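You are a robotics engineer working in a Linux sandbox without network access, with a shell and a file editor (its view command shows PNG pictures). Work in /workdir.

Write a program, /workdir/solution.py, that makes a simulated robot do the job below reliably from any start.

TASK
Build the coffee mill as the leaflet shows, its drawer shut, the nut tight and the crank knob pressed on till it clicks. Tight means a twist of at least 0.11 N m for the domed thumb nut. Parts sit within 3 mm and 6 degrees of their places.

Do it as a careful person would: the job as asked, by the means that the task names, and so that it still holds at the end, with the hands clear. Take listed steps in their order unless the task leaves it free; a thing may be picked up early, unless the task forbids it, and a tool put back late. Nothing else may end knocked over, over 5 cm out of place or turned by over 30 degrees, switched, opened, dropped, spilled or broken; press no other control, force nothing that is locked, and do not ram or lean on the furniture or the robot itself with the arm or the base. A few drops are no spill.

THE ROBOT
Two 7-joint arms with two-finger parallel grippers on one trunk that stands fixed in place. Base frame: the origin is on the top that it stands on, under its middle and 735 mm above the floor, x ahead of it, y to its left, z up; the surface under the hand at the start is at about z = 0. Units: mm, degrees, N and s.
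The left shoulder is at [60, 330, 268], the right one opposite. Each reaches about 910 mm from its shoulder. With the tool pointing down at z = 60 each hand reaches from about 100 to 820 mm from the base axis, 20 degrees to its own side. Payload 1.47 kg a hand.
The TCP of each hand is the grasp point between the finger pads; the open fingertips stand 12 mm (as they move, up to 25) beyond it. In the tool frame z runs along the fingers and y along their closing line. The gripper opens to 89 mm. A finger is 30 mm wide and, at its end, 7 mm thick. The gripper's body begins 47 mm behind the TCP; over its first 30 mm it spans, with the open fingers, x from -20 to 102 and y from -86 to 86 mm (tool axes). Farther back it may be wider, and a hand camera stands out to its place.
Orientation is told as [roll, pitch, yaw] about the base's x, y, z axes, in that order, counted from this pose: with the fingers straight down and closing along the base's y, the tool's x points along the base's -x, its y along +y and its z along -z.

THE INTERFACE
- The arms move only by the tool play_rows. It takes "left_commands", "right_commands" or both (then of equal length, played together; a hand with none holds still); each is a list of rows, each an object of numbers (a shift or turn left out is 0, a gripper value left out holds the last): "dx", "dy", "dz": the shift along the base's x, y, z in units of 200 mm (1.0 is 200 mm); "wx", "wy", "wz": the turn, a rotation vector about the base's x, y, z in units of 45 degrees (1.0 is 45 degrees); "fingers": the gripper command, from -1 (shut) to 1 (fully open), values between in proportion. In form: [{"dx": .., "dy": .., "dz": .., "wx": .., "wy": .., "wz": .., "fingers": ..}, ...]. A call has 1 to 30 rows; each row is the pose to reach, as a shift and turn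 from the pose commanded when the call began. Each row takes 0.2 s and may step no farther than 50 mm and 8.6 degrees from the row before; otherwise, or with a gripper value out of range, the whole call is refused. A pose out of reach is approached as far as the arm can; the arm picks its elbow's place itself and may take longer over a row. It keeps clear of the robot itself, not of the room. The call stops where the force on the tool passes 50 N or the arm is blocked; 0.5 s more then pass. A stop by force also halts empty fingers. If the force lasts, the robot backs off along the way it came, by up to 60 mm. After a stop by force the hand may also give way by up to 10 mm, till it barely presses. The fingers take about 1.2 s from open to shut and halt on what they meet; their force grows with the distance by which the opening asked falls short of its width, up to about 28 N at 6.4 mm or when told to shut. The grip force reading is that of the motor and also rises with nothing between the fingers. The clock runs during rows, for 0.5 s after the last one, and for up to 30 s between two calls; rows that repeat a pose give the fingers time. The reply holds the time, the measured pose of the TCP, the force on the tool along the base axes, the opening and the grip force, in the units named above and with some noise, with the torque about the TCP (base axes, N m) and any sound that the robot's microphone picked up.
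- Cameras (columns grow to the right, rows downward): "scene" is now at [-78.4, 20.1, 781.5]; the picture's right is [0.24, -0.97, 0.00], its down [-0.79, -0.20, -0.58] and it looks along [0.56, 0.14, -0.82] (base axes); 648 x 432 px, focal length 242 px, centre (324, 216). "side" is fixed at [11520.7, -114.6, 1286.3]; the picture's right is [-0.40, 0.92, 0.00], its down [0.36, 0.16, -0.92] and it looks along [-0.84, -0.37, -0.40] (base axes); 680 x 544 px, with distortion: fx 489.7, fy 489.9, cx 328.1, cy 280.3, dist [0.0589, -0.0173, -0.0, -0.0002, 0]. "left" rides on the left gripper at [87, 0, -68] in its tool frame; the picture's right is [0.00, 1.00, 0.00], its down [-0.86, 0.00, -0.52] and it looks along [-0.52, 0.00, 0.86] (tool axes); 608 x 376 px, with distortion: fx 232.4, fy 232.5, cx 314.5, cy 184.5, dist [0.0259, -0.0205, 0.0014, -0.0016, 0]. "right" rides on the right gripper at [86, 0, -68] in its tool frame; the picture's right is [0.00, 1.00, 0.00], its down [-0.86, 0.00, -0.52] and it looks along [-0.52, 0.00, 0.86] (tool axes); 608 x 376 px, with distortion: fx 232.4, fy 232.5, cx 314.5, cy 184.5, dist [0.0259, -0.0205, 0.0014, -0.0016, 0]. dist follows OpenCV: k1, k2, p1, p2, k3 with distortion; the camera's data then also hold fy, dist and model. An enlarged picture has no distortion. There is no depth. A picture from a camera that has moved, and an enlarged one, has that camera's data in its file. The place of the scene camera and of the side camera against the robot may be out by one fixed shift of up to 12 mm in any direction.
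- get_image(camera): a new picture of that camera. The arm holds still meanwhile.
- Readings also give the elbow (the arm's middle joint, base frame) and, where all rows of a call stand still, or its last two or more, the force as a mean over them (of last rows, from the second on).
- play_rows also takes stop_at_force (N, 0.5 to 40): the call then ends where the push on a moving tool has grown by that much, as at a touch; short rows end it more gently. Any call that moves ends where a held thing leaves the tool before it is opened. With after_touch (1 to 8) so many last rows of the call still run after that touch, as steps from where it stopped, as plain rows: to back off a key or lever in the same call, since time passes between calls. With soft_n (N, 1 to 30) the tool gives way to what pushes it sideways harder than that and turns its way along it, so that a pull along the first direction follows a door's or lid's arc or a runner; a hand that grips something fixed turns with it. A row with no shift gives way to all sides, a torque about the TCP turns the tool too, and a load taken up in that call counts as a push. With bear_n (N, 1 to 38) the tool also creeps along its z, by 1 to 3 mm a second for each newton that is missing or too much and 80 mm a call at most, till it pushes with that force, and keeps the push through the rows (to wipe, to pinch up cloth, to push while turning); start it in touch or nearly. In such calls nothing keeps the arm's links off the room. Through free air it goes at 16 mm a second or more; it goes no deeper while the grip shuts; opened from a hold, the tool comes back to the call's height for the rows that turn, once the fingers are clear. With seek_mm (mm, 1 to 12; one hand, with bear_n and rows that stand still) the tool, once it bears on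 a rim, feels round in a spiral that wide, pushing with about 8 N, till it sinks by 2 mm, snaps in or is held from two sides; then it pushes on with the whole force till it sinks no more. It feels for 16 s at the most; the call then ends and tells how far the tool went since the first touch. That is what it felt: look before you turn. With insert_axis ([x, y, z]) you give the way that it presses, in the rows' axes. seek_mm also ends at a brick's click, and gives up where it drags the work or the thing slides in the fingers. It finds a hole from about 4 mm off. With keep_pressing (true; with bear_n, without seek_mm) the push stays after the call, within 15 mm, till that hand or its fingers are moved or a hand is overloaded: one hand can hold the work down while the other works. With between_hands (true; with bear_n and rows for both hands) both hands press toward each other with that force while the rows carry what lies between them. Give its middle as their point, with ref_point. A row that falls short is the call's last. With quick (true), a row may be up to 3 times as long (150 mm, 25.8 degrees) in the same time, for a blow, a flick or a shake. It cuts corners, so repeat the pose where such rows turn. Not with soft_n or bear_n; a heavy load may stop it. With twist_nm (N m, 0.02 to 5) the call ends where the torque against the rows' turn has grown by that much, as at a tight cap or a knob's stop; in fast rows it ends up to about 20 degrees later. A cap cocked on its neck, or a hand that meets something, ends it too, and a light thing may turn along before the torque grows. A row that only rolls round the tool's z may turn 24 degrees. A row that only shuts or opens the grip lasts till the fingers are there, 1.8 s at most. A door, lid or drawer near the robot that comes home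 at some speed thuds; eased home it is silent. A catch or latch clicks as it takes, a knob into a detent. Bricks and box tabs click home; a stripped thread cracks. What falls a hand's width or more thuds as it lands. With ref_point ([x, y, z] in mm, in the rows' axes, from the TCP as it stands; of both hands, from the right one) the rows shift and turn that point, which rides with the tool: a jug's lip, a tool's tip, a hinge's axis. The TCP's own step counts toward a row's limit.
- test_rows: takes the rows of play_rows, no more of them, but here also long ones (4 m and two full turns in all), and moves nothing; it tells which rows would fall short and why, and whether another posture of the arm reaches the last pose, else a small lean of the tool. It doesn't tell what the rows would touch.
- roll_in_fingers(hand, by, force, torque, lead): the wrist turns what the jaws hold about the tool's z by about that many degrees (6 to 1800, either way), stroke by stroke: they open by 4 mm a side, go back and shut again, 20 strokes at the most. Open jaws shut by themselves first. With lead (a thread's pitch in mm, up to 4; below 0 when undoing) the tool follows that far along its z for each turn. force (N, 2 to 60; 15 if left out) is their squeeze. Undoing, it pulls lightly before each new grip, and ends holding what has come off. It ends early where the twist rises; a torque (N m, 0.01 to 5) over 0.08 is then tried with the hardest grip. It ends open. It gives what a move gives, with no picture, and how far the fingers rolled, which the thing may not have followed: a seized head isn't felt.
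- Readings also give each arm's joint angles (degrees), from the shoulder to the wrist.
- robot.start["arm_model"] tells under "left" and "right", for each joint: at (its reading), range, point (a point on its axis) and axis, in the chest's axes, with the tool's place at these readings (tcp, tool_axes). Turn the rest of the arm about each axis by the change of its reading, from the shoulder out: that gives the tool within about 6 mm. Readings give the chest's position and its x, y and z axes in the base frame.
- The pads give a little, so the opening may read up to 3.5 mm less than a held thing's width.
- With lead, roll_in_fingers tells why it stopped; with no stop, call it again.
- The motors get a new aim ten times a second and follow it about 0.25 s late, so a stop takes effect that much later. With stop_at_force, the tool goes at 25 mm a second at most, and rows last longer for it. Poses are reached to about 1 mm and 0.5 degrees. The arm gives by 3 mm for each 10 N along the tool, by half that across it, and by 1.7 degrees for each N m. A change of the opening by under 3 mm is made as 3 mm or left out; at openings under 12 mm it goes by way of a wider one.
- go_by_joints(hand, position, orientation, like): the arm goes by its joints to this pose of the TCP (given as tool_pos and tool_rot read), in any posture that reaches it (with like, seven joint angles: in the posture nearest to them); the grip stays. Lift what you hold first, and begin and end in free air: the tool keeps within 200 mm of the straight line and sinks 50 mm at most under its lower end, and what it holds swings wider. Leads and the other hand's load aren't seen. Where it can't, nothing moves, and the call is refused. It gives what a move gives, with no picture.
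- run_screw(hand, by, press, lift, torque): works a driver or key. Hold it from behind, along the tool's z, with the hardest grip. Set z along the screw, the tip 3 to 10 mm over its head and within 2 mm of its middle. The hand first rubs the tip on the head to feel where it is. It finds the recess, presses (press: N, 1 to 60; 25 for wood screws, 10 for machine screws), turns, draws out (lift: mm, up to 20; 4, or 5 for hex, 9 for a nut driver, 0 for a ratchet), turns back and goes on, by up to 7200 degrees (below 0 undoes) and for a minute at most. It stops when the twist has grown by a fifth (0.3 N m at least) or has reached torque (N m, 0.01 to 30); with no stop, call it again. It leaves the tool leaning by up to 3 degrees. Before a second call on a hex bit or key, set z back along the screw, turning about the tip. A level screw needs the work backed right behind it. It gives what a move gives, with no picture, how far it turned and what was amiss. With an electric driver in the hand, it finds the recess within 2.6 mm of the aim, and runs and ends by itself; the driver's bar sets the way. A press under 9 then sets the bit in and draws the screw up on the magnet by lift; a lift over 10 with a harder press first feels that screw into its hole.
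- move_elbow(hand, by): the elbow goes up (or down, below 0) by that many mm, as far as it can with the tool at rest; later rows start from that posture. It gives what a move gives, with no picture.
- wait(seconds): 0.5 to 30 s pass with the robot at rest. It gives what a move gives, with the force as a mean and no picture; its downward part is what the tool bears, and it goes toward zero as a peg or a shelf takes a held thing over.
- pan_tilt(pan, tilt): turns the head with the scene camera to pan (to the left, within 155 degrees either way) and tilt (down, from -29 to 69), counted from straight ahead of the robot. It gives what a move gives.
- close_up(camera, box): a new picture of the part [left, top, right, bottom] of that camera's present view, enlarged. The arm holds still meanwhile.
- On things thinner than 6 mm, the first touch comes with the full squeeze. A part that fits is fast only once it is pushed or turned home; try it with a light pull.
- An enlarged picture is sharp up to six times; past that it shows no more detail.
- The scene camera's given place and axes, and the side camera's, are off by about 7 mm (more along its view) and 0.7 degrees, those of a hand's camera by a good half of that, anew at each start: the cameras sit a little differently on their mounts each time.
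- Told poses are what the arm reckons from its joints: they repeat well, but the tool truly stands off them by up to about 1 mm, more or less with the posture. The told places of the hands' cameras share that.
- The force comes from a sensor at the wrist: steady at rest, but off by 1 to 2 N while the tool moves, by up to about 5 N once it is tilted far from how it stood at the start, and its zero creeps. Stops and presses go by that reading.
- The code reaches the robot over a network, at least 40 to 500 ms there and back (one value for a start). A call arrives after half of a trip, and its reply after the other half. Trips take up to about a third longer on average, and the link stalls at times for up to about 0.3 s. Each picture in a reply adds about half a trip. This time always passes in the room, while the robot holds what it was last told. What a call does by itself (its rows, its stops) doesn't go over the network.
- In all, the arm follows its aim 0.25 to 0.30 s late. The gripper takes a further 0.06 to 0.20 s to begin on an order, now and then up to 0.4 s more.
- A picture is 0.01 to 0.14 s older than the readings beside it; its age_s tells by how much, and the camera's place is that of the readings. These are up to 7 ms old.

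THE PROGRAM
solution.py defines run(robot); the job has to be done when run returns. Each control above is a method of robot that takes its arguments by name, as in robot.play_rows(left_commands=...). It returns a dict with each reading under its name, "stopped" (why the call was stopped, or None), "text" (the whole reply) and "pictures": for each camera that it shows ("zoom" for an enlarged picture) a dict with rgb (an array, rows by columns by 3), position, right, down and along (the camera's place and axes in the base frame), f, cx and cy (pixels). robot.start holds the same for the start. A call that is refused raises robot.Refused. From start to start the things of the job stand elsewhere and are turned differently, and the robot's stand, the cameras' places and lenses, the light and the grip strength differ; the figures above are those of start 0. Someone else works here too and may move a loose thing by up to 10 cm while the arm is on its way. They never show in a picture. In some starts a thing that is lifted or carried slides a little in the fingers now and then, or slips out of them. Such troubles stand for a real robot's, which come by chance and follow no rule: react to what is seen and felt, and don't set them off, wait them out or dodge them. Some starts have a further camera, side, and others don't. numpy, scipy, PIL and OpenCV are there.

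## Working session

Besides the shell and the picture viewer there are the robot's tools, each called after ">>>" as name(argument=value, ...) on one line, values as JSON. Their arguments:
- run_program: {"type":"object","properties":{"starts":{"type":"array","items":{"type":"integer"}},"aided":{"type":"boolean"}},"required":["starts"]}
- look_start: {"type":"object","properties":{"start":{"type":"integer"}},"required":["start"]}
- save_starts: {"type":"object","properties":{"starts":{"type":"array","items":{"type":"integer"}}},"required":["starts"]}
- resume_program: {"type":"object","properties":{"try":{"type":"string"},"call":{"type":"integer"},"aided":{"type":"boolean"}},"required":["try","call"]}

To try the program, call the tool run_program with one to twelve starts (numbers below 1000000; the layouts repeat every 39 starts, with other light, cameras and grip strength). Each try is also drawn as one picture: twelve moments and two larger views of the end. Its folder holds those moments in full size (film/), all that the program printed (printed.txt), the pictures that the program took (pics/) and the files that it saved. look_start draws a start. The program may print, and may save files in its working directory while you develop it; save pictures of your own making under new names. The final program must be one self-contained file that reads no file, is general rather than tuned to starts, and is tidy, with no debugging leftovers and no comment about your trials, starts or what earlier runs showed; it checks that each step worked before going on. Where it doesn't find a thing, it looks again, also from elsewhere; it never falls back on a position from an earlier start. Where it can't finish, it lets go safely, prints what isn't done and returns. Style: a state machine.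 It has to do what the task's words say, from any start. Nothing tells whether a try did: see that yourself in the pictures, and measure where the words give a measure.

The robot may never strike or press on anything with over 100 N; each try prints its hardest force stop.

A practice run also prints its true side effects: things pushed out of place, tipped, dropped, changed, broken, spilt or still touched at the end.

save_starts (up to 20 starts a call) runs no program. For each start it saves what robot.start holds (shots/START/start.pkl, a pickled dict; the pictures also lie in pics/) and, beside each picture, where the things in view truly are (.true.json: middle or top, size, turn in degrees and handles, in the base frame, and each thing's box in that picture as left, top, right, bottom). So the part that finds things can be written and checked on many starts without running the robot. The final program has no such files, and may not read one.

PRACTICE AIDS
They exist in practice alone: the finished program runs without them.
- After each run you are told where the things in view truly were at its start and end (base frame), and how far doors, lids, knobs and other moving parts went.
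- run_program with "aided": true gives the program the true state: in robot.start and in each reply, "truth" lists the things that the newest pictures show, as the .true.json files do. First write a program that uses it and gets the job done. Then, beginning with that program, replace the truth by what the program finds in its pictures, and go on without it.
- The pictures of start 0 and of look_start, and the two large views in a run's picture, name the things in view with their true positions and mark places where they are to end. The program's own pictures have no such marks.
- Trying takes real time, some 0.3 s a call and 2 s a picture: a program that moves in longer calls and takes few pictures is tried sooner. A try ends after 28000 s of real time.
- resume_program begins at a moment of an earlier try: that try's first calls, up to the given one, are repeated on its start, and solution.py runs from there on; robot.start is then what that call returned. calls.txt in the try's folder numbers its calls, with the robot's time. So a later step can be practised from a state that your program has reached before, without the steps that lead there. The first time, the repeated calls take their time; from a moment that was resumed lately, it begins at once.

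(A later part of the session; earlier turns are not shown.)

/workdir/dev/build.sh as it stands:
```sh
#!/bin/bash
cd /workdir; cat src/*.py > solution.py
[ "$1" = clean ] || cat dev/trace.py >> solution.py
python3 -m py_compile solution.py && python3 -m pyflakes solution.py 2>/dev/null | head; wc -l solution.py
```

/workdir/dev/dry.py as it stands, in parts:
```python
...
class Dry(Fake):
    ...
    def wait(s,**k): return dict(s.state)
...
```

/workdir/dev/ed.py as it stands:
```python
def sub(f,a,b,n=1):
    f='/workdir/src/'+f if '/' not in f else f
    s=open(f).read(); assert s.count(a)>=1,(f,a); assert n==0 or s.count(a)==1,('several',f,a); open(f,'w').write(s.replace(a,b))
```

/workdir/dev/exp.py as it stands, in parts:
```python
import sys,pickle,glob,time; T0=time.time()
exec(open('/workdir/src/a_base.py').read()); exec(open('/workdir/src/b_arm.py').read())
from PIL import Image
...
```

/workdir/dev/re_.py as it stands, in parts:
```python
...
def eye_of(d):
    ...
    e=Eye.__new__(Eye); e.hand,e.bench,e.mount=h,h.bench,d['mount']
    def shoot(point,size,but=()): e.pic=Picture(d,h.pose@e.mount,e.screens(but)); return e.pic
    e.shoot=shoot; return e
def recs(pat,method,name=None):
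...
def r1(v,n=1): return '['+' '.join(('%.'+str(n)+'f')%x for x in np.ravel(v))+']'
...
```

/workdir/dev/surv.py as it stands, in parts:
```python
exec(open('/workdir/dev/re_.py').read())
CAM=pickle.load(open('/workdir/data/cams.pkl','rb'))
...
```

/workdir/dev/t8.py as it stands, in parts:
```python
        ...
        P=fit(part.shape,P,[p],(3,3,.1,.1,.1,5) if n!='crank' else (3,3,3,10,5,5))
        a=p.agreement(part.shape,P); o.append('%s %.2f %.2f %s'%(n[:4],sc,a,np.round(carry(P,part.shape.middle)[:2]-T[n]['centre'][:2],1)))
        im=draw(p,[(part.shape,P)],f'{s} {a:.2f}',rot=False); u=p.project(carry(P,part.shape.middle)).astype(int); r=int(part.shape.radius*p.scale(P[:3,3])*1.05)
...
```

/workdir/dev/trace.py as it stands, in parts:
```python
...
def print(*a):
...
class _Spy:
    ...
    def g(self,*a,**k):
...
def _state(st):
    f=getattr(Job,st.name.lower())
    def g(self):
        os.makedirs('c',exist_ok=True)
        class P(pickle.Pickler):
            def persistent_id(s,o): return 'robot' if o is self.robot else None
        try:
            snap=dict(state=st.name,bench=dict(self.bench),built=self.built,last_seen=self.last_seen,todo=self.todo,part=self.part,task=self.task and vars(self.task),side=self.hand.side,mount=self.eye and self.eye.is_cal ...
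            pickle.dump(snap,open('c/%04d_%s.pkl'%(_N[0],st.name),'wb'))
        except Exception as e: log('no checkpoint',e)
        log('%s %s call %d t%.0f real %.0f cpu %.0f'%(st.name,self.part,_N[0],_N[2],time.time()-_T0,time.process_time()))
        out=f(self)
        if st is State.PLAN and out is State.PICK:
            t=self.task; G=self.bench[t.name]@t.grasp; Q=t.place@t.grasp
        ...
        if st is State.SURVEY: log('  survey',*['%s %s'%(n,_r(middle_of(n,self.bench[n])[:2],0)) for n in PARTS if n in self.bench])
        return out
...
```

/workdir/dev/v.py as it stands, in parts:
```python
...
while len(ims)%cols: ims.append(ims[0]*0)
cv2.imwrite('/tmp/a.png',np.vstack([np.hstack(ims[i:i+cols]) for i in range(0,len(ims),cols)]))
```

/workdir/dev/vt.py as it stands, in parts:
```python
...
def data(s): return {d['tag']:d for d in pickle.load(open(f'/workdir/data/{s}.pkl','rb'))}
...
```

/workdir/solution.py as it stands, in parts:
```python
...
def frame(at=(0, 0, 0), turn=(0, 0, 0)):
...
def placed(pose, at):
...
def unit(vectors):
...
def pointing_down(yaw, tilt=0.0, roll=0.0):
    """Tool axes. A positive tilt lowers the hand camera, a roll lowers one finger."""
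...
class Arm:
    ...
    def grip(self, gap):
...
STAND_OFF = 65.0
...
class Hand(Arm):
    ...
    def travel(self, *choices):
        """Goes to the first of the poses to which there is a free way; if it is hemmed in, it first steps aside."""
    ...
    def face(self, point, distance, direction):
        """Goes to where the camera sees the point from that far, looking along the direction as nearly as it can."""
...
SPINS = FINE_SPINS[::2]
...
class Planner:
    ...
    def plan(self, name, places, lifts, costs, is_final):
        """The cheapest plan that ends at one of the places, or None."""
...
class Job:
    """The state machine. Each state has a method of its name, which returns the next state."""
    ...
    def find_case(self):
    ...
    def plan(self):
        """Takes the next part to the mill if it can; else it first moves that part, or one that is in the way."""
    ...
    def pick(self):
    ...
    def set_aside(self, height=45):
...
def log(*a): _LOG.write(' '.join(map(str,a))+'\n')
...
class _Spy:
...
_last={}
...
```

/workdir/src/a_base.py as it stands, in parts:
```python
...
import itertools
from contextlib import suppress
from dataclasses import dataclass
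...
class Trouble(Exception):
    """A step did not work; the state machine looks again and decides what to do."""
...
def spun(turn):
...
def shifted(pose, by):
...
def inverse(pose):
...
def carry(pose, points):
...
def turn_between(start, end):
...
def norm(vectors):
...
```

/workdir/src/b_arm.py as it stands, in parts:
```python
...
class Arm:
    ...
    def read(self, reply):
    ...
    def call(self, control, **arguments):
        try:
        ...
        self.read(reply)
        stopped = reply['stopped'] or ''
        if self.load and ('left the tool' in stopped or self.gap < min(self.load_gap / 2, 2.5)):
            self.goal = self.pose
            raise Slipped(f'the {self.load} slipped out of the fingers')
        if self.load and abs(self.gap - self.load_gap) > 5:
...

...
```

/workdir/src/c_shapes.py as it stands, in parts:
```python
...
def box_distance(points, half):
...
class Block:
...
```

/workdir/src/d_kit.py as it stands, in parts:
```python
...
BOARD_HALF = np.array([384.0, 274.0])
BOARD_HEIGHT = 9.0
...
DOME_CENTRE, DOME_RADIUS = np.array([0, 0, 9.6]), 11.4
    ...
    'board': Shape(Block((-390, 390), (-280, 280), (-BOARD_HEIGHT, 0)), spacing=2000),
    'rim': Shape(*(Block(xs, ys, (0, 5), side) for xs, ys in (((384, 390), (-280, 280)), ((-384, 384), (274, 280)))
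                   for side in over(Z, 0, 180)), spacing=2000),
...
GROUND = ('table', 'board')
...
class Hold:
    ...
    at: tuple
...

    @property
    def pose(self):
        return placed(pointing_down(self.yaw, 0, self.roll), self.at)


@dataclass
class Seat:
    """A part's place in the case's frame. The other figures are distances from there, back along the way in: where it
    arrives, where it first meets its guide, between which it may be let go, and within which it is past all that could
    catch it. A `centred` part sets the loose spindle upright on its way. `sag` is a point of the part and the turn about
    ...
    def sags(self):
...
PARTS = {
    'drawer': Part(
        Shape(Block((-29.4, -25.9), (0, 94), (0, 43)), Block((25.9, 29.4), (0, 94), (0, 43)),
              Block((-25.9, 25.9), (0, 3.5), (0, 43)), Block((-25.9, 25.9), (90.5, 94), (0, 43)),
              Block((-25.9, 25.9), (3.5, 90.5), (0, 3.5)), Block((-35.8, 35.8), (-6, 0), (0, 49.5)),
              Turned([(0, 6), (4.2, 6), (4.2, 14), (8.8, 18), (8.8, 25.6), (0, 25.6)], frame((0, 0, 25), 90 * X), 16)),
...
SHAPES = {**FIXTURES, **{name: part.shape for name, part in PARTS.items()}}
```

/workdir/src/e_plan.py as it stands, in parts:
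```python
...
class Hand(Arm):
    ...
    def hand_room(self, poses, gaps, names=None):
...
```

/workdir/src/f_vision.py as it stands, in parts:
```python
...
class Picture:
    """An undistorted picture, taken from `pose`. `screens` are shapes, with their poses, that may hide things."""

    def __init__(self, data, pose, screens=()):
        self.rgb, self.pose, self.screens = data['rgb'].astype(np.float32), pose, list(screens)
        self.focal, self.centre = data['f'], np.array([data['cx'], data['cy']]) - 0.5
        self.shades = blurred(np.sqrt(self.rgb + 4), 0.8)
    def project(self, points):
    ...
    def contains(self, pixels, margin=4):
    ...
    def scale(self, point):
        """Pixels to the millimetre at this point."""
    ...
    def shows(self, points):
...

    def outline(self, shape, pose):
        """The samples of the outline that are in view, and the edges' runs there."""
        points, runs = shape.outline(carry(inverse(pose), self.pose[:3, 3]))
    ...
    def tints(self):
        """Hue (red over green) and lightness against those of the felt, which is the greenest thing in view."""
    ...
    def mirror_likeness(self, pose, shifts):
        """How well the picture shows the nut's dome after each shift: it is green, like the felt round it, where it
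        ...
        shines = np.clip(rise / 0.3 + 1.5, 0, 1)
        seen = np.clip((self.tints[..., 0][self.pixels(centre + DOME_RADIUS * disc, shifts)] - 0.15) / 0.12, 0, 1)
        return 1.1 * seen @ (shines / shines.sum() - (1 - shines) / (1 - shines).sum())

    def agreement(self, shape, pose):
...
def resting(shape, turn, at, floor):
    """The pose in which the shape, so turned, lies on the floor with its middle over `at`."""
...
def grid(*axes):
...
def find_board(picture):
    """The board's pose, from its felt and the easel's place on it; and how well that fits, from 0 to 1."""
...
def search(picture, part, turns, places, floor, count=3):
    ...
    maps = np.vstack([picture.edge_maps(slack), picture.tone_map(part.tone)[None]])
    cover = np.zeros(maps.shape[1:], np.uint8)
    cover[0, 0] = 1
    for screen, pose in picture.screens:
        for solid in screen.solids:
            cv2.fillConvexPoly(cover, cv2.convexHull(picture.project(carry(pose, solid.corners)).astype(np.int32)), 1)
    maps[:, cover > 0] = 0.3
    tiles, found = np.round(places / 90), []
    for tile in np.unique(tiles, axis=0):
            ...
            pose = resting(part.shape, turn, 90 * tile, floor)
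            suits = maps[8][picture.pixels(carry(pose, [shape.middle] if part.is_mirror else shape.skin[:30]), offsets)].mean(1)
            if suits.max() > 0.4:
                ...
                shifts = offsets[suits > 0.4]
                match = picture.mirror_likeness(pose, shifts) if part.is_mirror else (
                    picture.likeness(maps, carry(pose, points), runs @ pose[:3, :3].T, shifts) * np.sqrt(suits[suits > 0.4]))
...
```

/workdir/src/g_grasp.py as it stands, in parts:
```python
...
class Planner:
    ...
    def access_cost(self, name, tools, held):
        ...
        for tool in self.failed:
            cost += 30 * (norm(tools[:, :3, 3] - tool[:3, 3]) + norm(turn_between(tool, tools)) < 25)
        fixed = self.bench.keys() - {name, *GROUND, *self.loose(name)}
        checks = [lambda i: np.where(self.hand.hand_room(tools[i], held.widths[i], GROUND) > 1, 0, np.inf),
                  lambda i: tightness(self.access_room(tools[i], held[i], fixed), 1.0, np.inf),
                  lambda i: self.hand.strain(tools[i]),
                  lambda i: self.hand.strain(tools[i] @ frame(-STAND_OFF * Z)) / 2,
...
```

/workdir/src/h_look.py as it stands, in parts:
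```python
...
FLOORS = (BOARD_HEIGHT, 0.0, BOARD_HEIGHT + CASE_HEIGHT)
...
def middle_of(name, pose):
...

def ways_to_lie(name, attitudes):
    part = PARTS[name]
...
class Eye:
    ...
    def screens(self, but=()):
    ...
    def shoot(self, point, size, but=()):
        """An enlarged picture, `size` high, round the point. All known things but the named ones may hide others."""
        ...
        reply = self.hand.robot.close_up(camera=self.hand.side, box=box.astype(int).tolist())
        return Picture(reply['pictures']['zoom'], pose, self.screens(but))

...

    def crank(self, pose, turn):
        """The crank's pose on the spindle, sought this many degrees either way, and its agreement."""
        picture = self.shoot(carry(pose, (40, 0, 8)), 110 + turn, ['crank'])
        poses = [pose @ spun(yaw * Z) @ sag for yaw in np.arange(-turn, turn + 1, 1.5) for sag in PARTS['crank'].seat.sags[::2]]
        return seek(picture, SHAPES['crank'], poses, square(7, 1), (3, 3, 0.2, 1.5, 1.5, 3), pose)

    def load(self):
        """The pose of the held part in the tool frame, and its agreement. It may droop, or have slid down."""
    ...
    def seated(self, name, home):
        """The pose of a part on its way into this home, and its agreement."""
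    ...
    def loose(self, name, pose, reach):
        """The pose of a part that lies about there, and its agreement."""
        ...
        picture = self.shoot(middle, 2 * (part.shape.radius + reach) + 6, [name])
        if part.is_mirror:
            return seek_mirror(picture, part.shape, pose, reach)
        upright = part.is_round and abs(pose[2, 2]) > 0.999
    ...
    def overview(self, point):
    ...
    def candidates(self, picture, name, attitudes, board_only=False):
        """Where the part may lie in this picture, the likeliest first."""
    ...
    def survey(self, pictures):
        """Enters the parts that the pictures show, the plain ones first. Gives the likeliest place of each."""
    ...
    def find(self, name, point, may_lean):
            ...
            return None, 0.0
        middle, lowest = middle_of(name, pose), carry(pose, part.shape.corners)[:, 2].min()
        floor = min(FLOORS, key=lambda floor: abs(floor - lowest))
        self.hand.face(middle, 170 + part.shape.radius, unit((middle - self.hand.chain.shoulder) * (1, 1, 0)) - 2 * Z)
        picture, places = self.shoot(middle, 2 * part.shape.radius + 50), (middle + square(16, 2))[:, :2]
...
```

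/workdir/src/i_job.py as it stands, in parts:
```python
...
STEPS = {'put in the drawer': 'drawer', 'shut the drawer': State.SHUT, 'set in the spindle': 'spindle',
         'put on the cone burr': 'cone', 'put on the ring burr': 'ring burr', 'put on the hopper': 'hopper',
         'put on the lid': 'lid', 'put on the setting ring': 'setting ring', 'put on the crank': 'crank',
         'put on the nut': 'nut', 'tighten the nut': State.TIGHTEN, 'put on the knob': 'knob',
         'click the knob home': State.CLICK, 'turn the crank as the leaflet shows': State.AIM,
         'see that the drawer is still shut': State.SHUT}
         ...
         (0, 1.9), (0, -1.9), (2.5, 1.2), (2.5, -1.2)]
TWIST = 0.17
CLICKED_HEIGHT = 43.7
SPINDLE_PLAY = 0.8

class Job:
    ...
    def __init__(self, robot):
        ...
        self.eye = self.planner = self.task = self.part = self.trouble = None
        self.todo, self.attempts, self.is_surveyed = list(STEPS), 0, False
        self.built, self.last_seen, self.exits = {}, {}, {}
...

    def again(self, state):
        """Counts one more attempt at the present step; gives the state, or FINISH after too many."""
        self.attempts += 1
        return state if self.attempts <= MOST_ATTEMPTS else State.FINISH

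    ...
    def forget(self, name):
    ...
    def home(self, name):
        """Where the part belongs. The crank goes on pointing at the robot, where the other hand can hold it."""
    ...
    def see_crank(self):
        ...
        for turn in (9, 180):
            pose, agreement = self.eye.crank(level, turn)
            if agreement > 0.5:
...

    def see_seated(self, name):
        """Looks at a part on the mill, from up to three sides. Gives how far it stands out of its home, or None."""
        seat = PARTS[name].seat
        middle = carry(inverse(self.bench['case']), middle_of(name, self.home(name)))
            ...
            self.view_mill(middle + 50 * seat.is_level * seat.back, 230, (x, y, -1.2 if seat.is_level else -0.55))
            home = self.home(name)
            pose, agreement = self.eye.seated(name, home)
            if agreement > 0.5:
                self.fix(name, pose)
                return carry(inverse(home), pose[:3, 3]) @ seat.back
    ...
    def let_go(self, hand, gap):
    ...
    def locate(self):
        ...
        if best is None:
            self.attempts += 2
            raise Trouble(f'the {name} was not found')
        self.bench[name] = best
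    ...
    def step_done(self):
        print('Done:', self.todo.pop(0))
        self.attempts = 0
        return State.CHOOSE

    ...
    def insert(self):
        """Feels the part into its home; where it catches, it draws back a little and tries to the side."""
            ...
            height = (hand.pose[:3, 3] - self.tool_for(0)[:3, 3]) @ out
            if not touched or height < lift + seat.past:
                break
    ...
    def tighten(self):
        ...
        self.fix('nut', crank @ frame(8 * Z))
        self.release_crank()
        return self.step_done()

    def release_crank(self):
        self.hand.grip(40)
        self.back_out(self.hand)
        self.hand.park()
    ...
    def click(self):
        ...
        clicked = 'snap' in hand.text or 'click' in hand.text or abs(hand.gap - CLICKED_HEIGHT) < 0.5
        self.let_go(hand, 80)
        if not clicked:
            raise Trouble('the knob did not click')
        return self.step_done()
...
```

```bash
cd /workdir; cat > /tmp/e.py <<'E'
exec(open('/workdir/dev/ed.py').read())
T='/workdir/dev/trace.py'
sub(T,"    def g(self):\n        os.makedirs('c'","    def g(self,*a):\n        os.makedirs('c'")
sub(T,"        out=f(self)\n","        out=f(self,*a)\n")
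# slip versus twist
sub('b_arm.py',"""        stopped = reply['stopped'] or ''
        if self.load and ('left""","""        stopped = reply['stopped'] or ''
        if self.load and self.gap < self.load_gap - 5:
            self.read(self.robot.wait(seconds=2))
        if self.load and ('left""")
# ground, failed grasps
sub('g_grasp.py',"""            cost += 30 * (norm(tools[:, :3, 3] - tool[:3, 3]) + norm(turn_between(tool, tools)) < 25)
""","""            closing, slope = (np.degrees(np.arccos(np.abs(tools[:, :3, axis] @ tool[:3, axis]).clip(0, 1))) for axis in (1, 2))
            cost += 30 * (norm(tools[:, :3, 3] - tool[:3, 3]) + closing + 0.4 * slope < 25)
""")
sub('g_grasp.py',"""lambda i: np.where(self.hand.hand_room(tools[i], held.widths[i], GROUND) > 1, 0, np.inf),
""","""lambda i: np.where(self.hand.hand_room(tools[i], held.widths[i], GROUND) > 1, 0, np.inf),
                  lambda i: np.where(self.hand.hand_room(tools[i], held.openings[i], GROUND) > 1, 0, np.inf),
""")
sub('d_kit.py',"Block(xs, ys, (0, 5), side)","Block(xs, ys, (-BOARD_HEIGHT, 0), side)")
# insert
sub('i_job.py',"if not touched or height < lift + seat.past:","if not touched or height < min(lift + 2 if lift else seat.past, caught_at - 1.5):")
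# crank sag
sub('h_look.py','''    def crank(self, pose, turn):''','''    def crank(self, pose, turn, may_sag):''')
sub('h_look.py','''        poses = [pose @ spun(yaw * Z) @ sag for yaw in np.arange(-turn, turn + 1, 1.5) for sag in PARTS['crank'].seat.sags[::2]]
''','''        sags = PARTS['crank'].seat.sags[::2] if may_sag else [np.eye(4)]
        poses = [pose @ spun(yaw * Z) @ sag for yaw in np.arange(-turn, turn + 1, 1.5) for sag in sags]
''')
sub('i_job.py',"self.eye.crank(level, turn)","self.eye.crank(level, turn, 'tighten the nut' in self.todo)")
# attempts per step
sub('a_base.py',"from contextlib","from collections import Counter\nfrom contextlib")
sub('i_job.py',"self.todo, self.attempts, self.is_surveyed = list(STEPS), 0, False","self.todo, self.tries, self.is_surveyed = list(STEPS), Counter(), False")
sub('i_job.py','''    def again(self, state):
        """Counts one more attempt at the present step; gives the state, or FINISH after too many."""
        self.attempts += 1
''','''    @property
    def attempts(self):
        """How often the present step has been begun anew."""
        return self.tries[self.todo[0]]

    def again(self, state):
        """Counts one more attempt at the present step; gives the state, or FINISH after too many."""
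        self.tries[self.todo[0]] += 1
''')
sub('i_job.py',"            self.attempts += 2\n","            self.tries[self.todo[0]] += 2\n")
sub('i_job.py',"        self.attempts = 0\n","")
sub('i_job.py','''    def see_seated(self, name):
        """Looks at a part on the mill, from up to three sides. Gives how far it stands out of its home, or None."""
''','''    def see_seated(self, name, sunk=0.0):
        """Looks at a part on the mill, from up to three sides. Gives how far it stands out of its home, or None."""
''')
sub('i_job.py','''            home = self.home(name)
            pose, agreement = self.eye.seated(name, home)
            if agreement > 0.5:
''','''            home = shifted(self.home(name), -sunk * Z)
            pose, agreement = self.eye.seated(name, home)
            if agreement > 0.62:
''')
sub('i_job.py','''        self.release_crank()
        return self.step_done()
''','''        self.release_crank()
        stands_out = self.see_seated('nut', THREAD_DEPTH)
        if stands_out is None or stands_out > THREAD_DEPTH / 2:
            raise Trouble('the nut is not seen down on the crank')
        return self.step_done()
''')
sub('i_job.py',"TWIST = 0.17\n","TWIST = 0.17\nTHREAD_DEPTH = 6.0\n")
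sub('i_job.py','''        self.let_go(hand, 80)
        if not clicked:
''','''        is_missing = hand.gap < CLICKED_HEIGHT - 5
        self.let_go(hand, 80)
        if is_missing:
            self.forget('knob')
            self.todo.insert(0, 'put on the knob')
            raise Trouble('the knob is not on its pin')
        if not clicked:
''')
# nut off the felt
sub('f_vision.py','''    """An undistorted picture, taken from `pose`. `screens` are shapes, with their poses, that may hide things."""

    def __init__(self, data, pose, screens=()):
        self.rgb, self.pose, self.screens = data['rgb'].astype(np.float32), pose, list(screens)
''','''    """An undistorted picture, taken from `pose`. `screens` are shapes, with their poses, that may hide things; `board` is
    the board's pose."""

    def __init__(self, data, pose, screens=(), board=None):
        self.rgb, self.pose, self.screens, self.board = data['rgb'].astype(np.float32), pose, list(screens), board
''')
sub('f_vision.py','''    def outline(self, shape, pose):
''','''    def covered(self):
        """The pixels that show one of the screens."""
        cover = np.zeros(self.rgb.shape[:2], np.uint8)
        cover[0, 0] = 1
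        for screen, pose in self.screens:
            for solid in screen.solids:
                cv2.fillConvexPoly(cover, cv2.convexHull(self.project(carry(pose, solid.corners)).astype(np.int32)), 1)
        return cover > 0

    @cached_property
    def felt(self):
        """The pixels that show the felt, or unknown things on it."""
        eye, pixels = inverse(self.board) @ self.pose, grid(*map(np.arange, self.rgb.shape[:2]))[:, ::-1]
        rays = np.c_[(pixels - self.centre) / self.focal, np.ones(len(pixels))] @ eye[:3, :3].T
        spots = eye[:2, 3] - rays[:, :2] * eye[2, 3] / np.minimum(rays[:, 2:], -1e-3)
        return (box_distance(spots, BOARD_HALF) < -1.5).reshape(self.rgb.shape[:2]) & ~self.covered()

    def outline(self, shape, pose):
''')
sub('f_vision.py','''        seen = np.clip((self.tints[..., 0][self.pixels(centre + DOME_RADIUS * disc, shifts)] - 0.15) / 0.12, 0, 1)
        return 1.1 * seen @ (shines / shines.sum() - (1 - shines) / (1 - shines).sum())
''','''        pixels = self.pixels(centre + DOME_RADIUS * disc, shifts)
        counts, seen = self.felt[pixels], np.clip((self.tints[..., 0][pixels] - 0.15) / 0.12, 0, 1)
        bright, dull = ((counts * seen) @ weights / np.maximum(counts @ weights, 0.3 * weights.sum()) for weights in (shines, 1 - shines))
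        return 1.1 * (bright - dull)
''')
sub('f_vision.py','''    cover = np.zeros(maps.shape[1:], np.uint8)
    cover[0, 0] = 1
    for screen, pose in picture.screens:
        for solid in screen.solids:
            cv2.fillConvexPoly(cover, cv2.convexHull(picture.project(carry(pose, solid.corners)).astype(np.int32)), 1)
    maps[:, cover > 0] = 0.3
''','''    mirrors_felt = part.is_mirror and floor == BOARD_HEIGHT
    maps[:, picture.covered()] = 0.5 if mirrors_felt else 0.3
''')
sub('f_vision.py',"[shape.middle] if part.is_mirror else","[shape.middle] if mirrors_felt else")
sub('f_vision.py',"picture.mirror_likeness(pose, shifts) if part.is_mirror else (","picture.mirror_likeness(pose, shifts) if mirrors_felt else (")
sub('h_look.py',"pose, self.screens(but))","pose, self.screens(but), self.bench['board'])")
sub('h_look.py',"""        if part.is_mirror:
            return seek_mirror""","""        if part.is_mirror and floor_under(name, pose) == BOARD_HEIGHT:
            return seek_mirror""")
sub('h_look.py','''def ways_to_lie(''','''def floor_under(name, pose):
    lowest = carry(pose, SHAPES[name].corners)[:, 2].min()
    return min(FLOORS, key=lambda floor: abs(floor - lowest))


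def ways_to_lie(''')
sub('h_look.py','''        middle, lowest = middle_of(name, pose), carry(pose, part.shape.corners)[:, 2].min()
        floor = min(FLOORS, key=lambda floor: abs(floor - lowest))
''','''        middle, floor = middle_of(name, pose), floor_under(name, pose)
''')
sub('/workdir/dev/re_.py',"e.screens(but));","e.screens(but),h.bench['board']);")
E
python3 /tmp/e.py; dev/build.sh
cat > /tmp/t.py <<'E'
exec(open('/workdir/dev/re_.py').read())
import time
for f in sorted(glob.glob('/workdir/runs/040_start57/k/0[0-2]*.pkl')):
    d=pickle.load(open(f,'rb'))
    if 'method' in d or f[-7:-4]<'003': continue
    e=eye_of(d); p=e.shoot(0,0); t=time.time(); C=e.candidates(p,'nut',PARTS['nut'].attitudes[:1])
    print(f[-7:-4],'%.1fs'%(time.time()-t),p.shows(np.array([[628,-383,22.]])),*['%.2f %s'%(m,r1(middle_of('nut',P),0)) for m,P in C[:4]])
    if C[0][0]>.4: P,a=e.loose('nut',C[0][1],5); print('     ',r1(middle_of('nut',P)),a)
for d in recs('0{37,40}*'.replace('{37,40}','40'),'loose','nut'):
    if d['out'][1]>.6 or np.random.rand()<.15:
        P,a=eye_of(d).loose(*d['args']); print(d['id'],'%.2f %.2f'%(d['out'][1],a),r1(middle_of('nut',P)-middle_of('nut',d['out'][0])),end=' | ')
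E
python3 /tmp/t.py
```

```text
2068 solution.py
003 1.3s [False] 0.82 [203 -81 19] 0.63 [395 -296 19] 0.55 [212 -270 19] 0.45 [96 -372 10]
      [203.7 -80.2 19.0] 1
004 1.9s [ True] 0.76 [365 -161 19] 0.65 [770 -305 19] 0.60 [398 -296 19] 0.29 [636 -392 10]
      [365.3 -161.9 19.0] 0.8505650444514306
005 1.8s [False] 0.50 [657 -323 19] 0.42 [869 -110 19] 0.38 [719 -167 19] 0.19 [941 7 10]
      [656.0 -323.0 19.0] 0.0
006 1.7s [ True] 0.79 [462 -347 19] 0.57 [395 -299 19] 0.55 [248 -300 19] 0.27 [624 -401 10]
      [462.6 -347.3 19.0] 1
008 1.7s [ True] 0.80 [462 -347 19] 0.56 [395 -299 19] 0.55 [248 -300 19] 0.26 [624 -401 10]
      [462.6 -347.3 19.0] 1
010 1.8s [ True] 0.60 [683 -164 19] 0.59 [671 -155 19] 0.55 [395 -296 19] 0.31 [636 -392 10]
      [684.3 -164.5 19.0] 0.6127577973593579
012 1.3s [False] 0.64 [212 -276 19] 0.61 [227 -309 19] 0.55 [462 -347 19] 0.43 [96 -372 10]
      [211.4 -275.7 19.0] 0.7197621158300153
013 2.0s [False] 0.69 [869 -110 19] 0.64 [636 -323 19] 0.58 [764 -308 19] 0.19 [941 1 10]
      [869.7 -109.2 19.0] 0.7212473844853783
016 1.8s [False] 0.59 [459 -347 19] 0.59 [215 -294 19] 0.58 [659 -155 19] 0.26 [501 -392 10]
      [461.1 -349.8 19.0] 0.8388610209360099
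018 1.2s [False] 0.50 [444 -329 19] 0.19 [435 -410 10] 0.19 [420 -395 10] 0.16 [498 -392 10]
      [442.5 -329.8 19.0] 0.6526644753183254
022 1.8s [ True] 0.78 [863 -110 19] 0.67 [854 -101 19] 0.65 [692 -167 19] 0.28 [870 -392 10]
      [864.2 -109.2 19.0] 0.8244870459462506
025 1.4s [False] 0.50 [230 -303 19] 0.45 [95 -291 10] 0.42 [78 -381 10] 0.41 [161 72 19]
      [233.0 -303.6 19.0] 0.6078196755527527
027 2.0s [False] 0.57 [231 -324 19] 0.50 [218 -291 19] 0.48 [161 96 19] 0.43 [-52 -21 10]
      [231.5 -324.1 19.0] 1
028 1.3s [False] 0.74 [890 -116 19] 0.49 [767 -311 19] 0.39 [723 -383 19] 0.19 [714 -401 10]
      [888.2 -115.7 19.0] 0.7395550016075242
040_46:072 0.85 0.85 [0.0 0.0 0.0] | 040_50:075 0.83 0.83 [0.0 0.0 0.0] | 040_51:086 0.96 0.96 [0.0 0.0 0.0] | 040_52:066 0.93 0.93 [0.0 0.0 0.0] | 040_54:097 0.95 0.95 [0.0 0.0 0.0] | 040_55:083 0.82 0.82 [0.0 0.0 0.0] | 040_56:015 1.00 1.00 [0.0 0.0 0.0] | 040_56:017 0.95 0.95 [0.0 0.0 0.0] | 040_56:019 0.88 0.88 [0.0 0.0 0.0] | 040_56:021 0.34 0.34 [0.0 0.0 0.0] | 040_56:080 1.00 1.00 [0.0 0.0 0.0] | 040_57:015 0.00 0.56 [-1.0 -0.5 0.0] | 040_57:017 0.69 0.00 [-2.5 0.5 0.0] | 040_57:024 0.00 0.63 [-4.0 0.5 0.0] | 040_57:135 0.00 0.00 [-1.5 0.0 0.0] | 040_57:139 0.00 0.00 [-9.5 2.5 0.0] | 040_59:054 1.00 1.00 [0.0 0.0 0.0] | 040_61:065 0.96 0.96 [0.0 0.0 0.0] | 040_62:006 0.88 0.88 [0.0 0.0 0.0] | 040_62:008 0.90 0.90 [0.0 0.0 0.0] | 040_62:010 0.81 0.81 [0.0 0.0 0.0] | 
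```

```bash
cd /workdir; cat > /tmp/t.py <<'E'
exec(open('/workdir/dev/re_.py').read())
ims=[]
for run in sorted(glob.glob('/workdir/runs/0[34][790]_start*')):
    if run.split('/')[-1][:3] not in('037','039','040'): continue
    n=0
    for k in (3,4,5):
        d=pickle.load(open(f'{run}/k/{k:03d}.pkl','rb'))
        if 'nut' not in d['truth'] or 'method' in d: continue
        e=eye_of(d); p=e.shoot(0,0); c=np.array(d['truth']['nut']['centre']); u=p.project(c[None])[0]
        if p.contains(u,15) and p.shows(c[None]+4*Z)[0] and n<2:
            n+=1; z=2.4/p.scale(c); M=np.array([[z,0,55-z*u[0]],[0,z,55-z*u[1]]])
            im=cv2.warpAffine(p.rgb.astype(np.uint8),M,(110,110),flags=cv2.INTER_CUBIC); cv2.putText(im,run.split('start')[1],(2,10),0,.35,(255,255,0)); ims.append(im)
while len(ims)%14: ims.append(ims[0]*0)
cv2.imwrite('/tmp/a.png',np.vstack([np.hstack(ims[i:i+14]) for i in range(0,len(ims),14)])[...,::-1])
E
python3 /tmp/t.py
```

```text
(no output)
```

View /tmp/a.png

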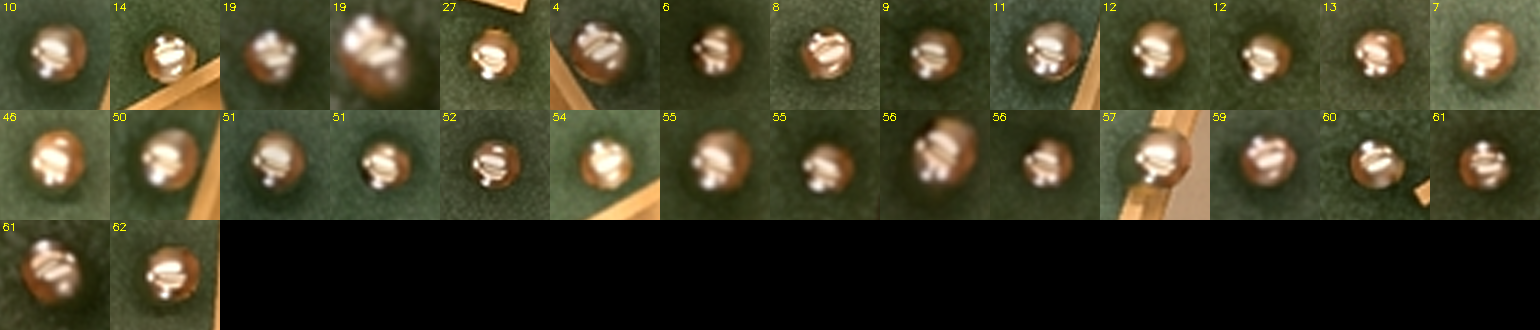

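```bash
cd /workdir; cat > /tmp/e.py <<'E'
exec(open('/workdir/dev/ed.py').read())
s=open('/workdir/src/f_vision.py').read()
a=s.index('    def covered(self):'); b=s.index('    def outline(self, shape, pose):')
cov=s[a:s.index('    @cached_property\n    def felt')]
s=s[:a]+cov+s[b:]
open('/workdir/src/f_vision.py','w').write(s)
sub('f_vision.py','''may hide things; `board` is
    the board's pose."""

    def __init__(self, data, pose, screens=(), board=None):
        self.rgb, self.pose, self.screens, self.board = data['rgb'].astype(np.float32), pose, list(screens), board
''','''may hide things."""

    def __init__(self, data, pose, screens=()):
        self.rgb, self.pose, self.screens = data['rgb'].astype(np.float32), pose, list(screens)
''')
sub('f_vision.py','''        pixels = self.pixels(centre + DOME_RADIUS * disc, shifts)
        counts, seen = self.felt[pixels], np.clip((self.tints[..., 0][pixels] - 0.15) / 0.12, 0, 1)
        bright, dull = ((counts * seen) @ weights / np.maximum(counts @ weights, 0.3 * weights.sum()) for weights in (shines, 1 - shines))
        return 1.1 * (bright - dull)
''','''        seen = np.clip((self.tints[..., 0][self.pixels(centre + DOME_RADIUS * disc, shifts)] - 0.15) / 0.12, 0, 1)
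        return 1.1 * seen @ (shines / shines.sum() - (1 - shines) / (1 - shines).sum())
''')
sub('h_look.py',"pose, self.screens(but), self.bench['board'])","pose, self.screens(but))")
sub('/workdir/dev/re_.py',"e.screens(but),h.bench['board']);","e.screens(but));")
E
python3 /tmp/e.py; dev/build.sh; cat > dev/exp_rim.py <<'E'

def run(robot):
    start=dict(robot.start); job=Job(_Spy(robot,start)); job.find_board(); job.find_case(); job.survey()
    hand,eye=job.hand,job.eye
    def tag(kind,where):
        pickle.dump(dict(_last['ctx'],kind=kind,where=where),open('k/%03d.pkl'%_N[1],'wb'))
    def views(c,where):
        job.bench.pop('nut',None)
        for off in ((0,150,0),(-130,60,0),(20,-20,0)):
            with suppress(Trouble): eye.overview(c*(1,1,0)+off); tag('far',where)
        for d in (unit((c-hand.chain.shoulder)*(1,1,0))-2*Z,(0.3,-0.5,-2)):
            with suppress(Trouble): hand.face(c,185,d); eye.shoot(c,80); tag('near',where)
        c=np.array(_TRUTH['nut']['centre']) if 'nut' in _TRUTH else c
        hand.grip(42)
        for yaw,tilt in ((170,0),(110,-10),(230,10),(60,-20)):
            with suppress(Trouble):
                hand.travel(placed(pointing_down(yaw,tilt),c)@frame(-(STAND_OFF+18)*Z)); eye.shoot(c,52); tag('pick',where)
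        return c
    c=views(np.array([628,-383,19.]),'rim')
    for where,at,floor in (('case',carry(job.bench['case'],(35,-35,0)),107),('table',np.array([110,-100,0.]),0)):
        job.bench['nut']=frame(c-10*Z); job.part='nut'
        places=np.array([resting(SHAPES['nut'],s,at,floor) for s in SPINS])
        job.task=job.planner.plan('nut',places,np.zeros(len(places)),np.zeros(len(places)),False)
        if not job.task: log('no plan',where); continue
        eye.loose=lambda name,pose,reach:(pose,1.0)
        job.pick(); job.set_aside(); c=views(np.r_[at[:2],floor+10],where)
E
cat dev/exp_rim.py >> solution.py
```

```text
2057 solution.py
```

>>> run_program(starts=[57,96,135,174], aided=true)

```text
start 57: the program crashed; ended at 232 s after 98 calls; force stops 0; side effects: none; picture: runs/041_start57/film.png
truly, at the start (base frame, mm): grounds drawer middle [268.0, -273.0, 34.0], turned -93.0 degrees; mill spindle middle [385.0, -108.0, 73.0], turned 0.0 degrees; cone burr middle [205.0, -84.0, 22.0], turned -125.0 degrees; ring burr middle [357.0, -167.0, 24.0], turned -31.0 degrees; bean hopper middle [704.0, -138.0, 31.0], turned 5.0 degrees; copper hopper lid middle [888.0, -70.0, 21.0], turned -38.0 degrees; setting ring middle [644.0, -328.0, 13.0], turned -75.0 degrees; mill crank middle [430.0, -320.0, 22.0], turned 146.0 degrees; domed thumb nut middle [628.0, -383.0, 19.0], turned -180.0 degrees; wooden crank knob middle [769.0, -297.0, 21.0], turned 17.0 degrees; coffee mill leaflet middle [545.0, 63.0, 142.0], turned 0.0 degrees; inlaid mill case middle [545.0, -152.0, 58.0], turned 0.0 degrees; coffee mill board middle [545.0, -108.0, 14.0], turned 0.0 degrees
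truly, at the end (base frame, mm): grounds drawer middle [268.0, -273.0, 34.0], turned -93.0 degrees; mill spindle middle [385.0, -108.0, 73.0], turned 0.0 degrees; cone burr middle [205.0, -84.0, 22.0], turned -125.0 degrees; ring burr middle [357.0, -167.0, 24.0], turned -31.0 degrees; bean hopper middle [704.0, -138.0, 31.0], turned 5.0 degrees; copper hopper lid middle [888.0, -70.0, 21.0], turned -38.0 degrees; setting ring middle [644.0, -328.0, 13.0], turned -75.0 degrees; mill crank middle [430.0, -320.0, 22.0], turned 146.0 degrees; domed thumb nut middle [442.0, -43.0, 20.0], turned 61.0 degrees; wooden crank knob middle [769.0, -297.0, 21.0], turned 17.0 degrees; coffee mill leaflet middle [545.0, 63.0, 142.0], turned 0.0 degrees; inlaid mill case middle [545.0, -152.0, 58.0], turned 0.0 degrees; coffee mill board middle [545.0, -108.0, 14.0], turned 0.0 degrees
Traceback (most recent call last):
  File "solution.py", line 2083, in run
    job.pick(); job.set_aside(); c=views(np.r_[at[:2],floor+10],where)
                ~~~~~~~~~~~~~^^
  File "solution.py", line 2020, in g
    out=f(self,*a)
  File "solution.py", line 1701, in set_aside
    hand.travel(tool)
    ~~~~~~~~~~~^^^^^^
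  File "solution.py", line 707, in travel
    return self.follow(way, target)
           ~~~~~~~~~~~^^^^^^^^^^^^^
  File "solution.py", line 2036, in _follow2
    return _follow(self,way,target)
  File "solution.py", line 692, in follow
    self.swing(poses[-1], way[count - 1])
    ~~~~~~~~~~^^^^^^^^^^^^^^^^^^^^^^^^^^^
  File "solution.py", line 283, in swing
    stopped = self.call('go_by_joints', hand=self.side, position=target[:3, 3].tolist(),
  File "solution.py", line 218, in call
    raise Slipped(f'the {self.load} slipped out of the fingers')
<run_path>.Slipped: the nut slipped out of the fingers

start 96: the program ran to its end; ended at 249 s after 129 calls; force stops 0; side effects: none; picture: runs/041_start96/film.png
truly, at the start (base frame, mm): grounds drawer middle [268.0, -273.0, 34.0], turned -93.0 degrees; mill spindle middle [385.0, -108.0, 73.0], turned 0.0 degrees; cone burr middle [205.0, -84.0, 22.0], turned -125.0 degrees; ring burr middle [357.0, -167.0, 24.0], turned -31.0 degrees; bean hopper middle [704.0, -138.0, 31.0], turned 5.0 degrees; copper hopper lid middle [888.0, -70.0, 21.0], turned -38.0 degrees; setting ring middle [644.0, -328.0, 13.0], turned -75.0 degrees; mill crank middle [430.0, -320.0, 22.0], turned 146.0 degrees; domed thumb nut middle [628.0, -383.0, 19.0], turned -180.0 degrees; wooden crank knob middle [769.0, -297.0, 21.0], turned 17.0 degrees; coffee mill leaflet middle [545.0, 63.0, 142.0], turned 0.0 degrees; inlaid mill case middle [545.0, -152.0, 58.0], turned 0.0 degrees
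truly, at the end (base frame, mm): grounds drawer middle [268.0, -273.0, 34.0], turned -93.0 degrees; mill spindle middle [385.0, -108.0, 73.0], turned 0.0 degrees; cone burr middle [205.0, -84.0, 22.0], turned -125.0 degrees; ring burr middle [357.0, -167.0, 24.0], turned -31.0 degrees; bean hopper middle [704.0, -138.0, 31.0], turned 5.0 degrees; copper hopper lid middle [888.0, -70.0, 21.0], turned -38.0 degrees; setting ring middle [644.0, -328.0, 13.0], turned -75.0 degrees; mill crank middle [430.0, -320.0, 22.0], turned 146.0 degrees; domed thumb nut middle [111.0, -100.0, 10.0], turned -105.0 degrees; wooden crank knob middle [769.0, -297.0, 21.0], turned 17.0 degrees; pipe hub middle [-215.0, -108.0, 103.0], turned 0.0 degrees; pot stand leaflet middle [-39.0, 50.0, -162.0], turned 90.0 degrees; inlaid mill case middle [545.0, -152.0, 58.0], turned 0.0 degrees; coffee mill board middle [545.0, -108.0, 14.0], turned 0.0 degrees; coffee mill leaflet middle [545.0, 63.0, 142.0], turned 0.0 degrees

start 135: the program ran to its end; ended at 241 s after 129 calls; force stops 0; side effects: none; picture: runs/041_start135/film.png
truly, at the start (base frame, mm): grounds drawer middle [268.0, -273.0, 34.0], turned -93.0 degrees; mill spindle middle [385.0, -108.0, 73.0], turned 0.0 degrees; cone burr middle [205.0, -84.0, 22.0], turned -126.0 degrees; ring burr middle [357.0, -167.0, 24.0], turned -31.0 degrees; bean hopper middle [704.0, -138.0, 31.0], turned 5.0 degrees; copper hopper lid middle [888.0, -70.0, 21.0], turned -38.0 degrees; setting ring middle [644.0, -328.0, 13.0], turned -75.0 degrees; mill crank middle [430.0, -320.0, 22.0], turned 146.0 degrees; domed thumb nut middle [628.0, -383.0, 19.0], turned -180.0 degrees; wooden crank knob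 middle [769.0, -297.0, 21.0], turned 17.0 degrees; coffee mill leaflet middle [545.0, 63.0, 142.0], turned 0.0 degrees; inlaid mill case middle [545.0, -152.0, 58.0], turned 0.0 degrees; coffee mill board middle [545.0, -108.0, 14.0], turned 0.0 degrees
truly, at the end (base frame, mm): grounds drawer middle [268.0, -273.0, 34.0], turned -93.0 degrees; mill spindle middle [385.0, -108.0, 73.0], turned 0.0 degrees; cone burr middle [205.0, -84.0, 22.0], turned -126.0 degrees; ring burr middle [357.0, -167.0, 24.0], turned -31.0 degrees; bean hopper middle [704.0, -138.0, 31.0], turned 5.0 degrees; copper hopper lid middle [888.0, -70.0, 21.0], turned -38.0 degrees; setting ring middle [644.0, -328.0, 13.0], turned -75.0 degrees; mill crank middle [430.0, -320.0, 22.0], turned 146.0 degrees; domed thumb nut middle [111.0, -100.0, 10.0], turned -105.0 degrees; wooden crank knob middle [769.0, -297.0, 21.0], turned 17.0 degrees; pot stand leaflet middle [-39.0, 50.0, -162.0], turned 90.0 degrees; inlaid mill case middle [545.0, -152.0, 58.0], turned 0.0 degrees; coffee mill board middle [545.0, -108.0, 14.0], turned 0.0 degrees; coffee mill leaflet middle [545.0, 63.0, 142.0], turned 0.0 degrees

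start 174: the program ran to its end; ended at 262 s after 129 calls; force stops 0; side effects: none; picture: runs/041_start174/film.png
truly, at the start (base frame, mm): grounds drawer middle [268.0, -273.0, 34.0], turned -93.0 degrees; mill spindle middle [385.0, -108.0, 73.0], turned 0.0 degrees; cone burr middle [205.0, -84.0, 22.0], turned -126.0 degrees; ring burr middle [357.0, -167.0, 24.0], turned -31.0 degrees; bean hopper middle [704.0, -138.0, 31.0], turned 5.0 degrees; copper hopper lid middle [888.0, -70.0, 21.0], turned -38.0 degrees; setting ring middle [644.0, -328.0, 13.0], turned -75.0 degrees; mill crank middle [430.0, -320.0, 22.0], turned 146.0 degrees; domed thumb nut middle [628.0, -383.0, 19.0], turned -180.0 degrees; wooden crank knob middle [769.0, -297.0, 21.0], turned 17.0 degrees; coffee mill leaflet middle [545.0, 63.0, 142.0], turned 0.0 degrees; inlaid mill case middle [545.0, -152.0, 58.0], turned 0.0 degrees; coffee mill board middle [545.0, -108.0, 14.0], turned 0.0 degrees
truly, at the end (base frame, mm): grounds drawer middle [268.0, -273.0, 34.0], turned -93.0 degrees; mill spindle middle [385.0, -108.0, 73.0], turned 0.0 degrees; cone burr middle [205.0, -84.0, 22.0], turned -126.0 degrees; ring burr middle [357.0, -167.0, 24.0], turned -31.0 degrees; bean hopper middle [704.0, -138.0, 31.0], turned 5.0 degrees; copper hopper lid middle [888.0, -70.0, 21.0], turned -38.0 degrees; setting ring middle [644.0, -328.0, 13.0], turned -75.0 degrees; mill crank middle [430.0, -320.0, 22.0], turned 146.0 degrees; domed thumb nut middle [110.0, -101.0, 10.0], turned -105.0 degrees; wooden crank knob middle [769.0, -297.0, 21.0], turned 17.0 degrees; pot stand leaflet middle [-39.0, 50.0, -162.0], turned 90.0 degrees; pot stand board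 middle [235.0, 50.0, -299.0], turned 90.0 degrees; inlaid mill case middle [545.0, -152.0, 58.0], turned 0.0 degrees; coffee mill board middle [545.0, -108.0, 14.0], turned 0.0 degrees; coffee mill leaflet middle [545.0, 63.0, 142.0], turned 0.0 degrees
```

```bash
cd /workdir; cat > /tmp/t.py <<'E'
exec(open('/workdir/dev/re_.py').read())
rows=[]
for run in ('96','135'):
  for where in ('rim','case','table'):
    ims=[]
    for f in sorted(glob.glob(f'/workdir/runs/041_start{run}/k/*.pkl')):
        d=pickle.load(open(f,'rb'))
        if d.get('where')!=where or 'nut' not in d['truth']: continue
        e=eye_of(d); p=e.shoot(0,0); c=np.array(d['truth']['nut']['centre']); u=p.project(c[None])[0]
        z=3.2/p.scale(c); M=np.array([[z,0,70-z*u[0]],[0,z,70-z*u[1]]])
        im=cv2.warpAffine(cv2.GaussianBlur(p.rgb,(0,0),max(.01,.4/z)).astype(np.uint8),M,(140,140),flags=cv2.INTER_CUBIC); cv2.putText(im,d['kind'],(2,10),0,.35,(255,255,0)); ims.append(im)
    while len(ims)<9: ims.append(np.zeros((140,140,3),np.uint8))
    rows.append(np.hstack(ims))
cv2.imwrite('/tmp/a.png',np.vstack(rows)[...,::-1])
E
python3 /tmp/t.py
```

```text
(no output)
```

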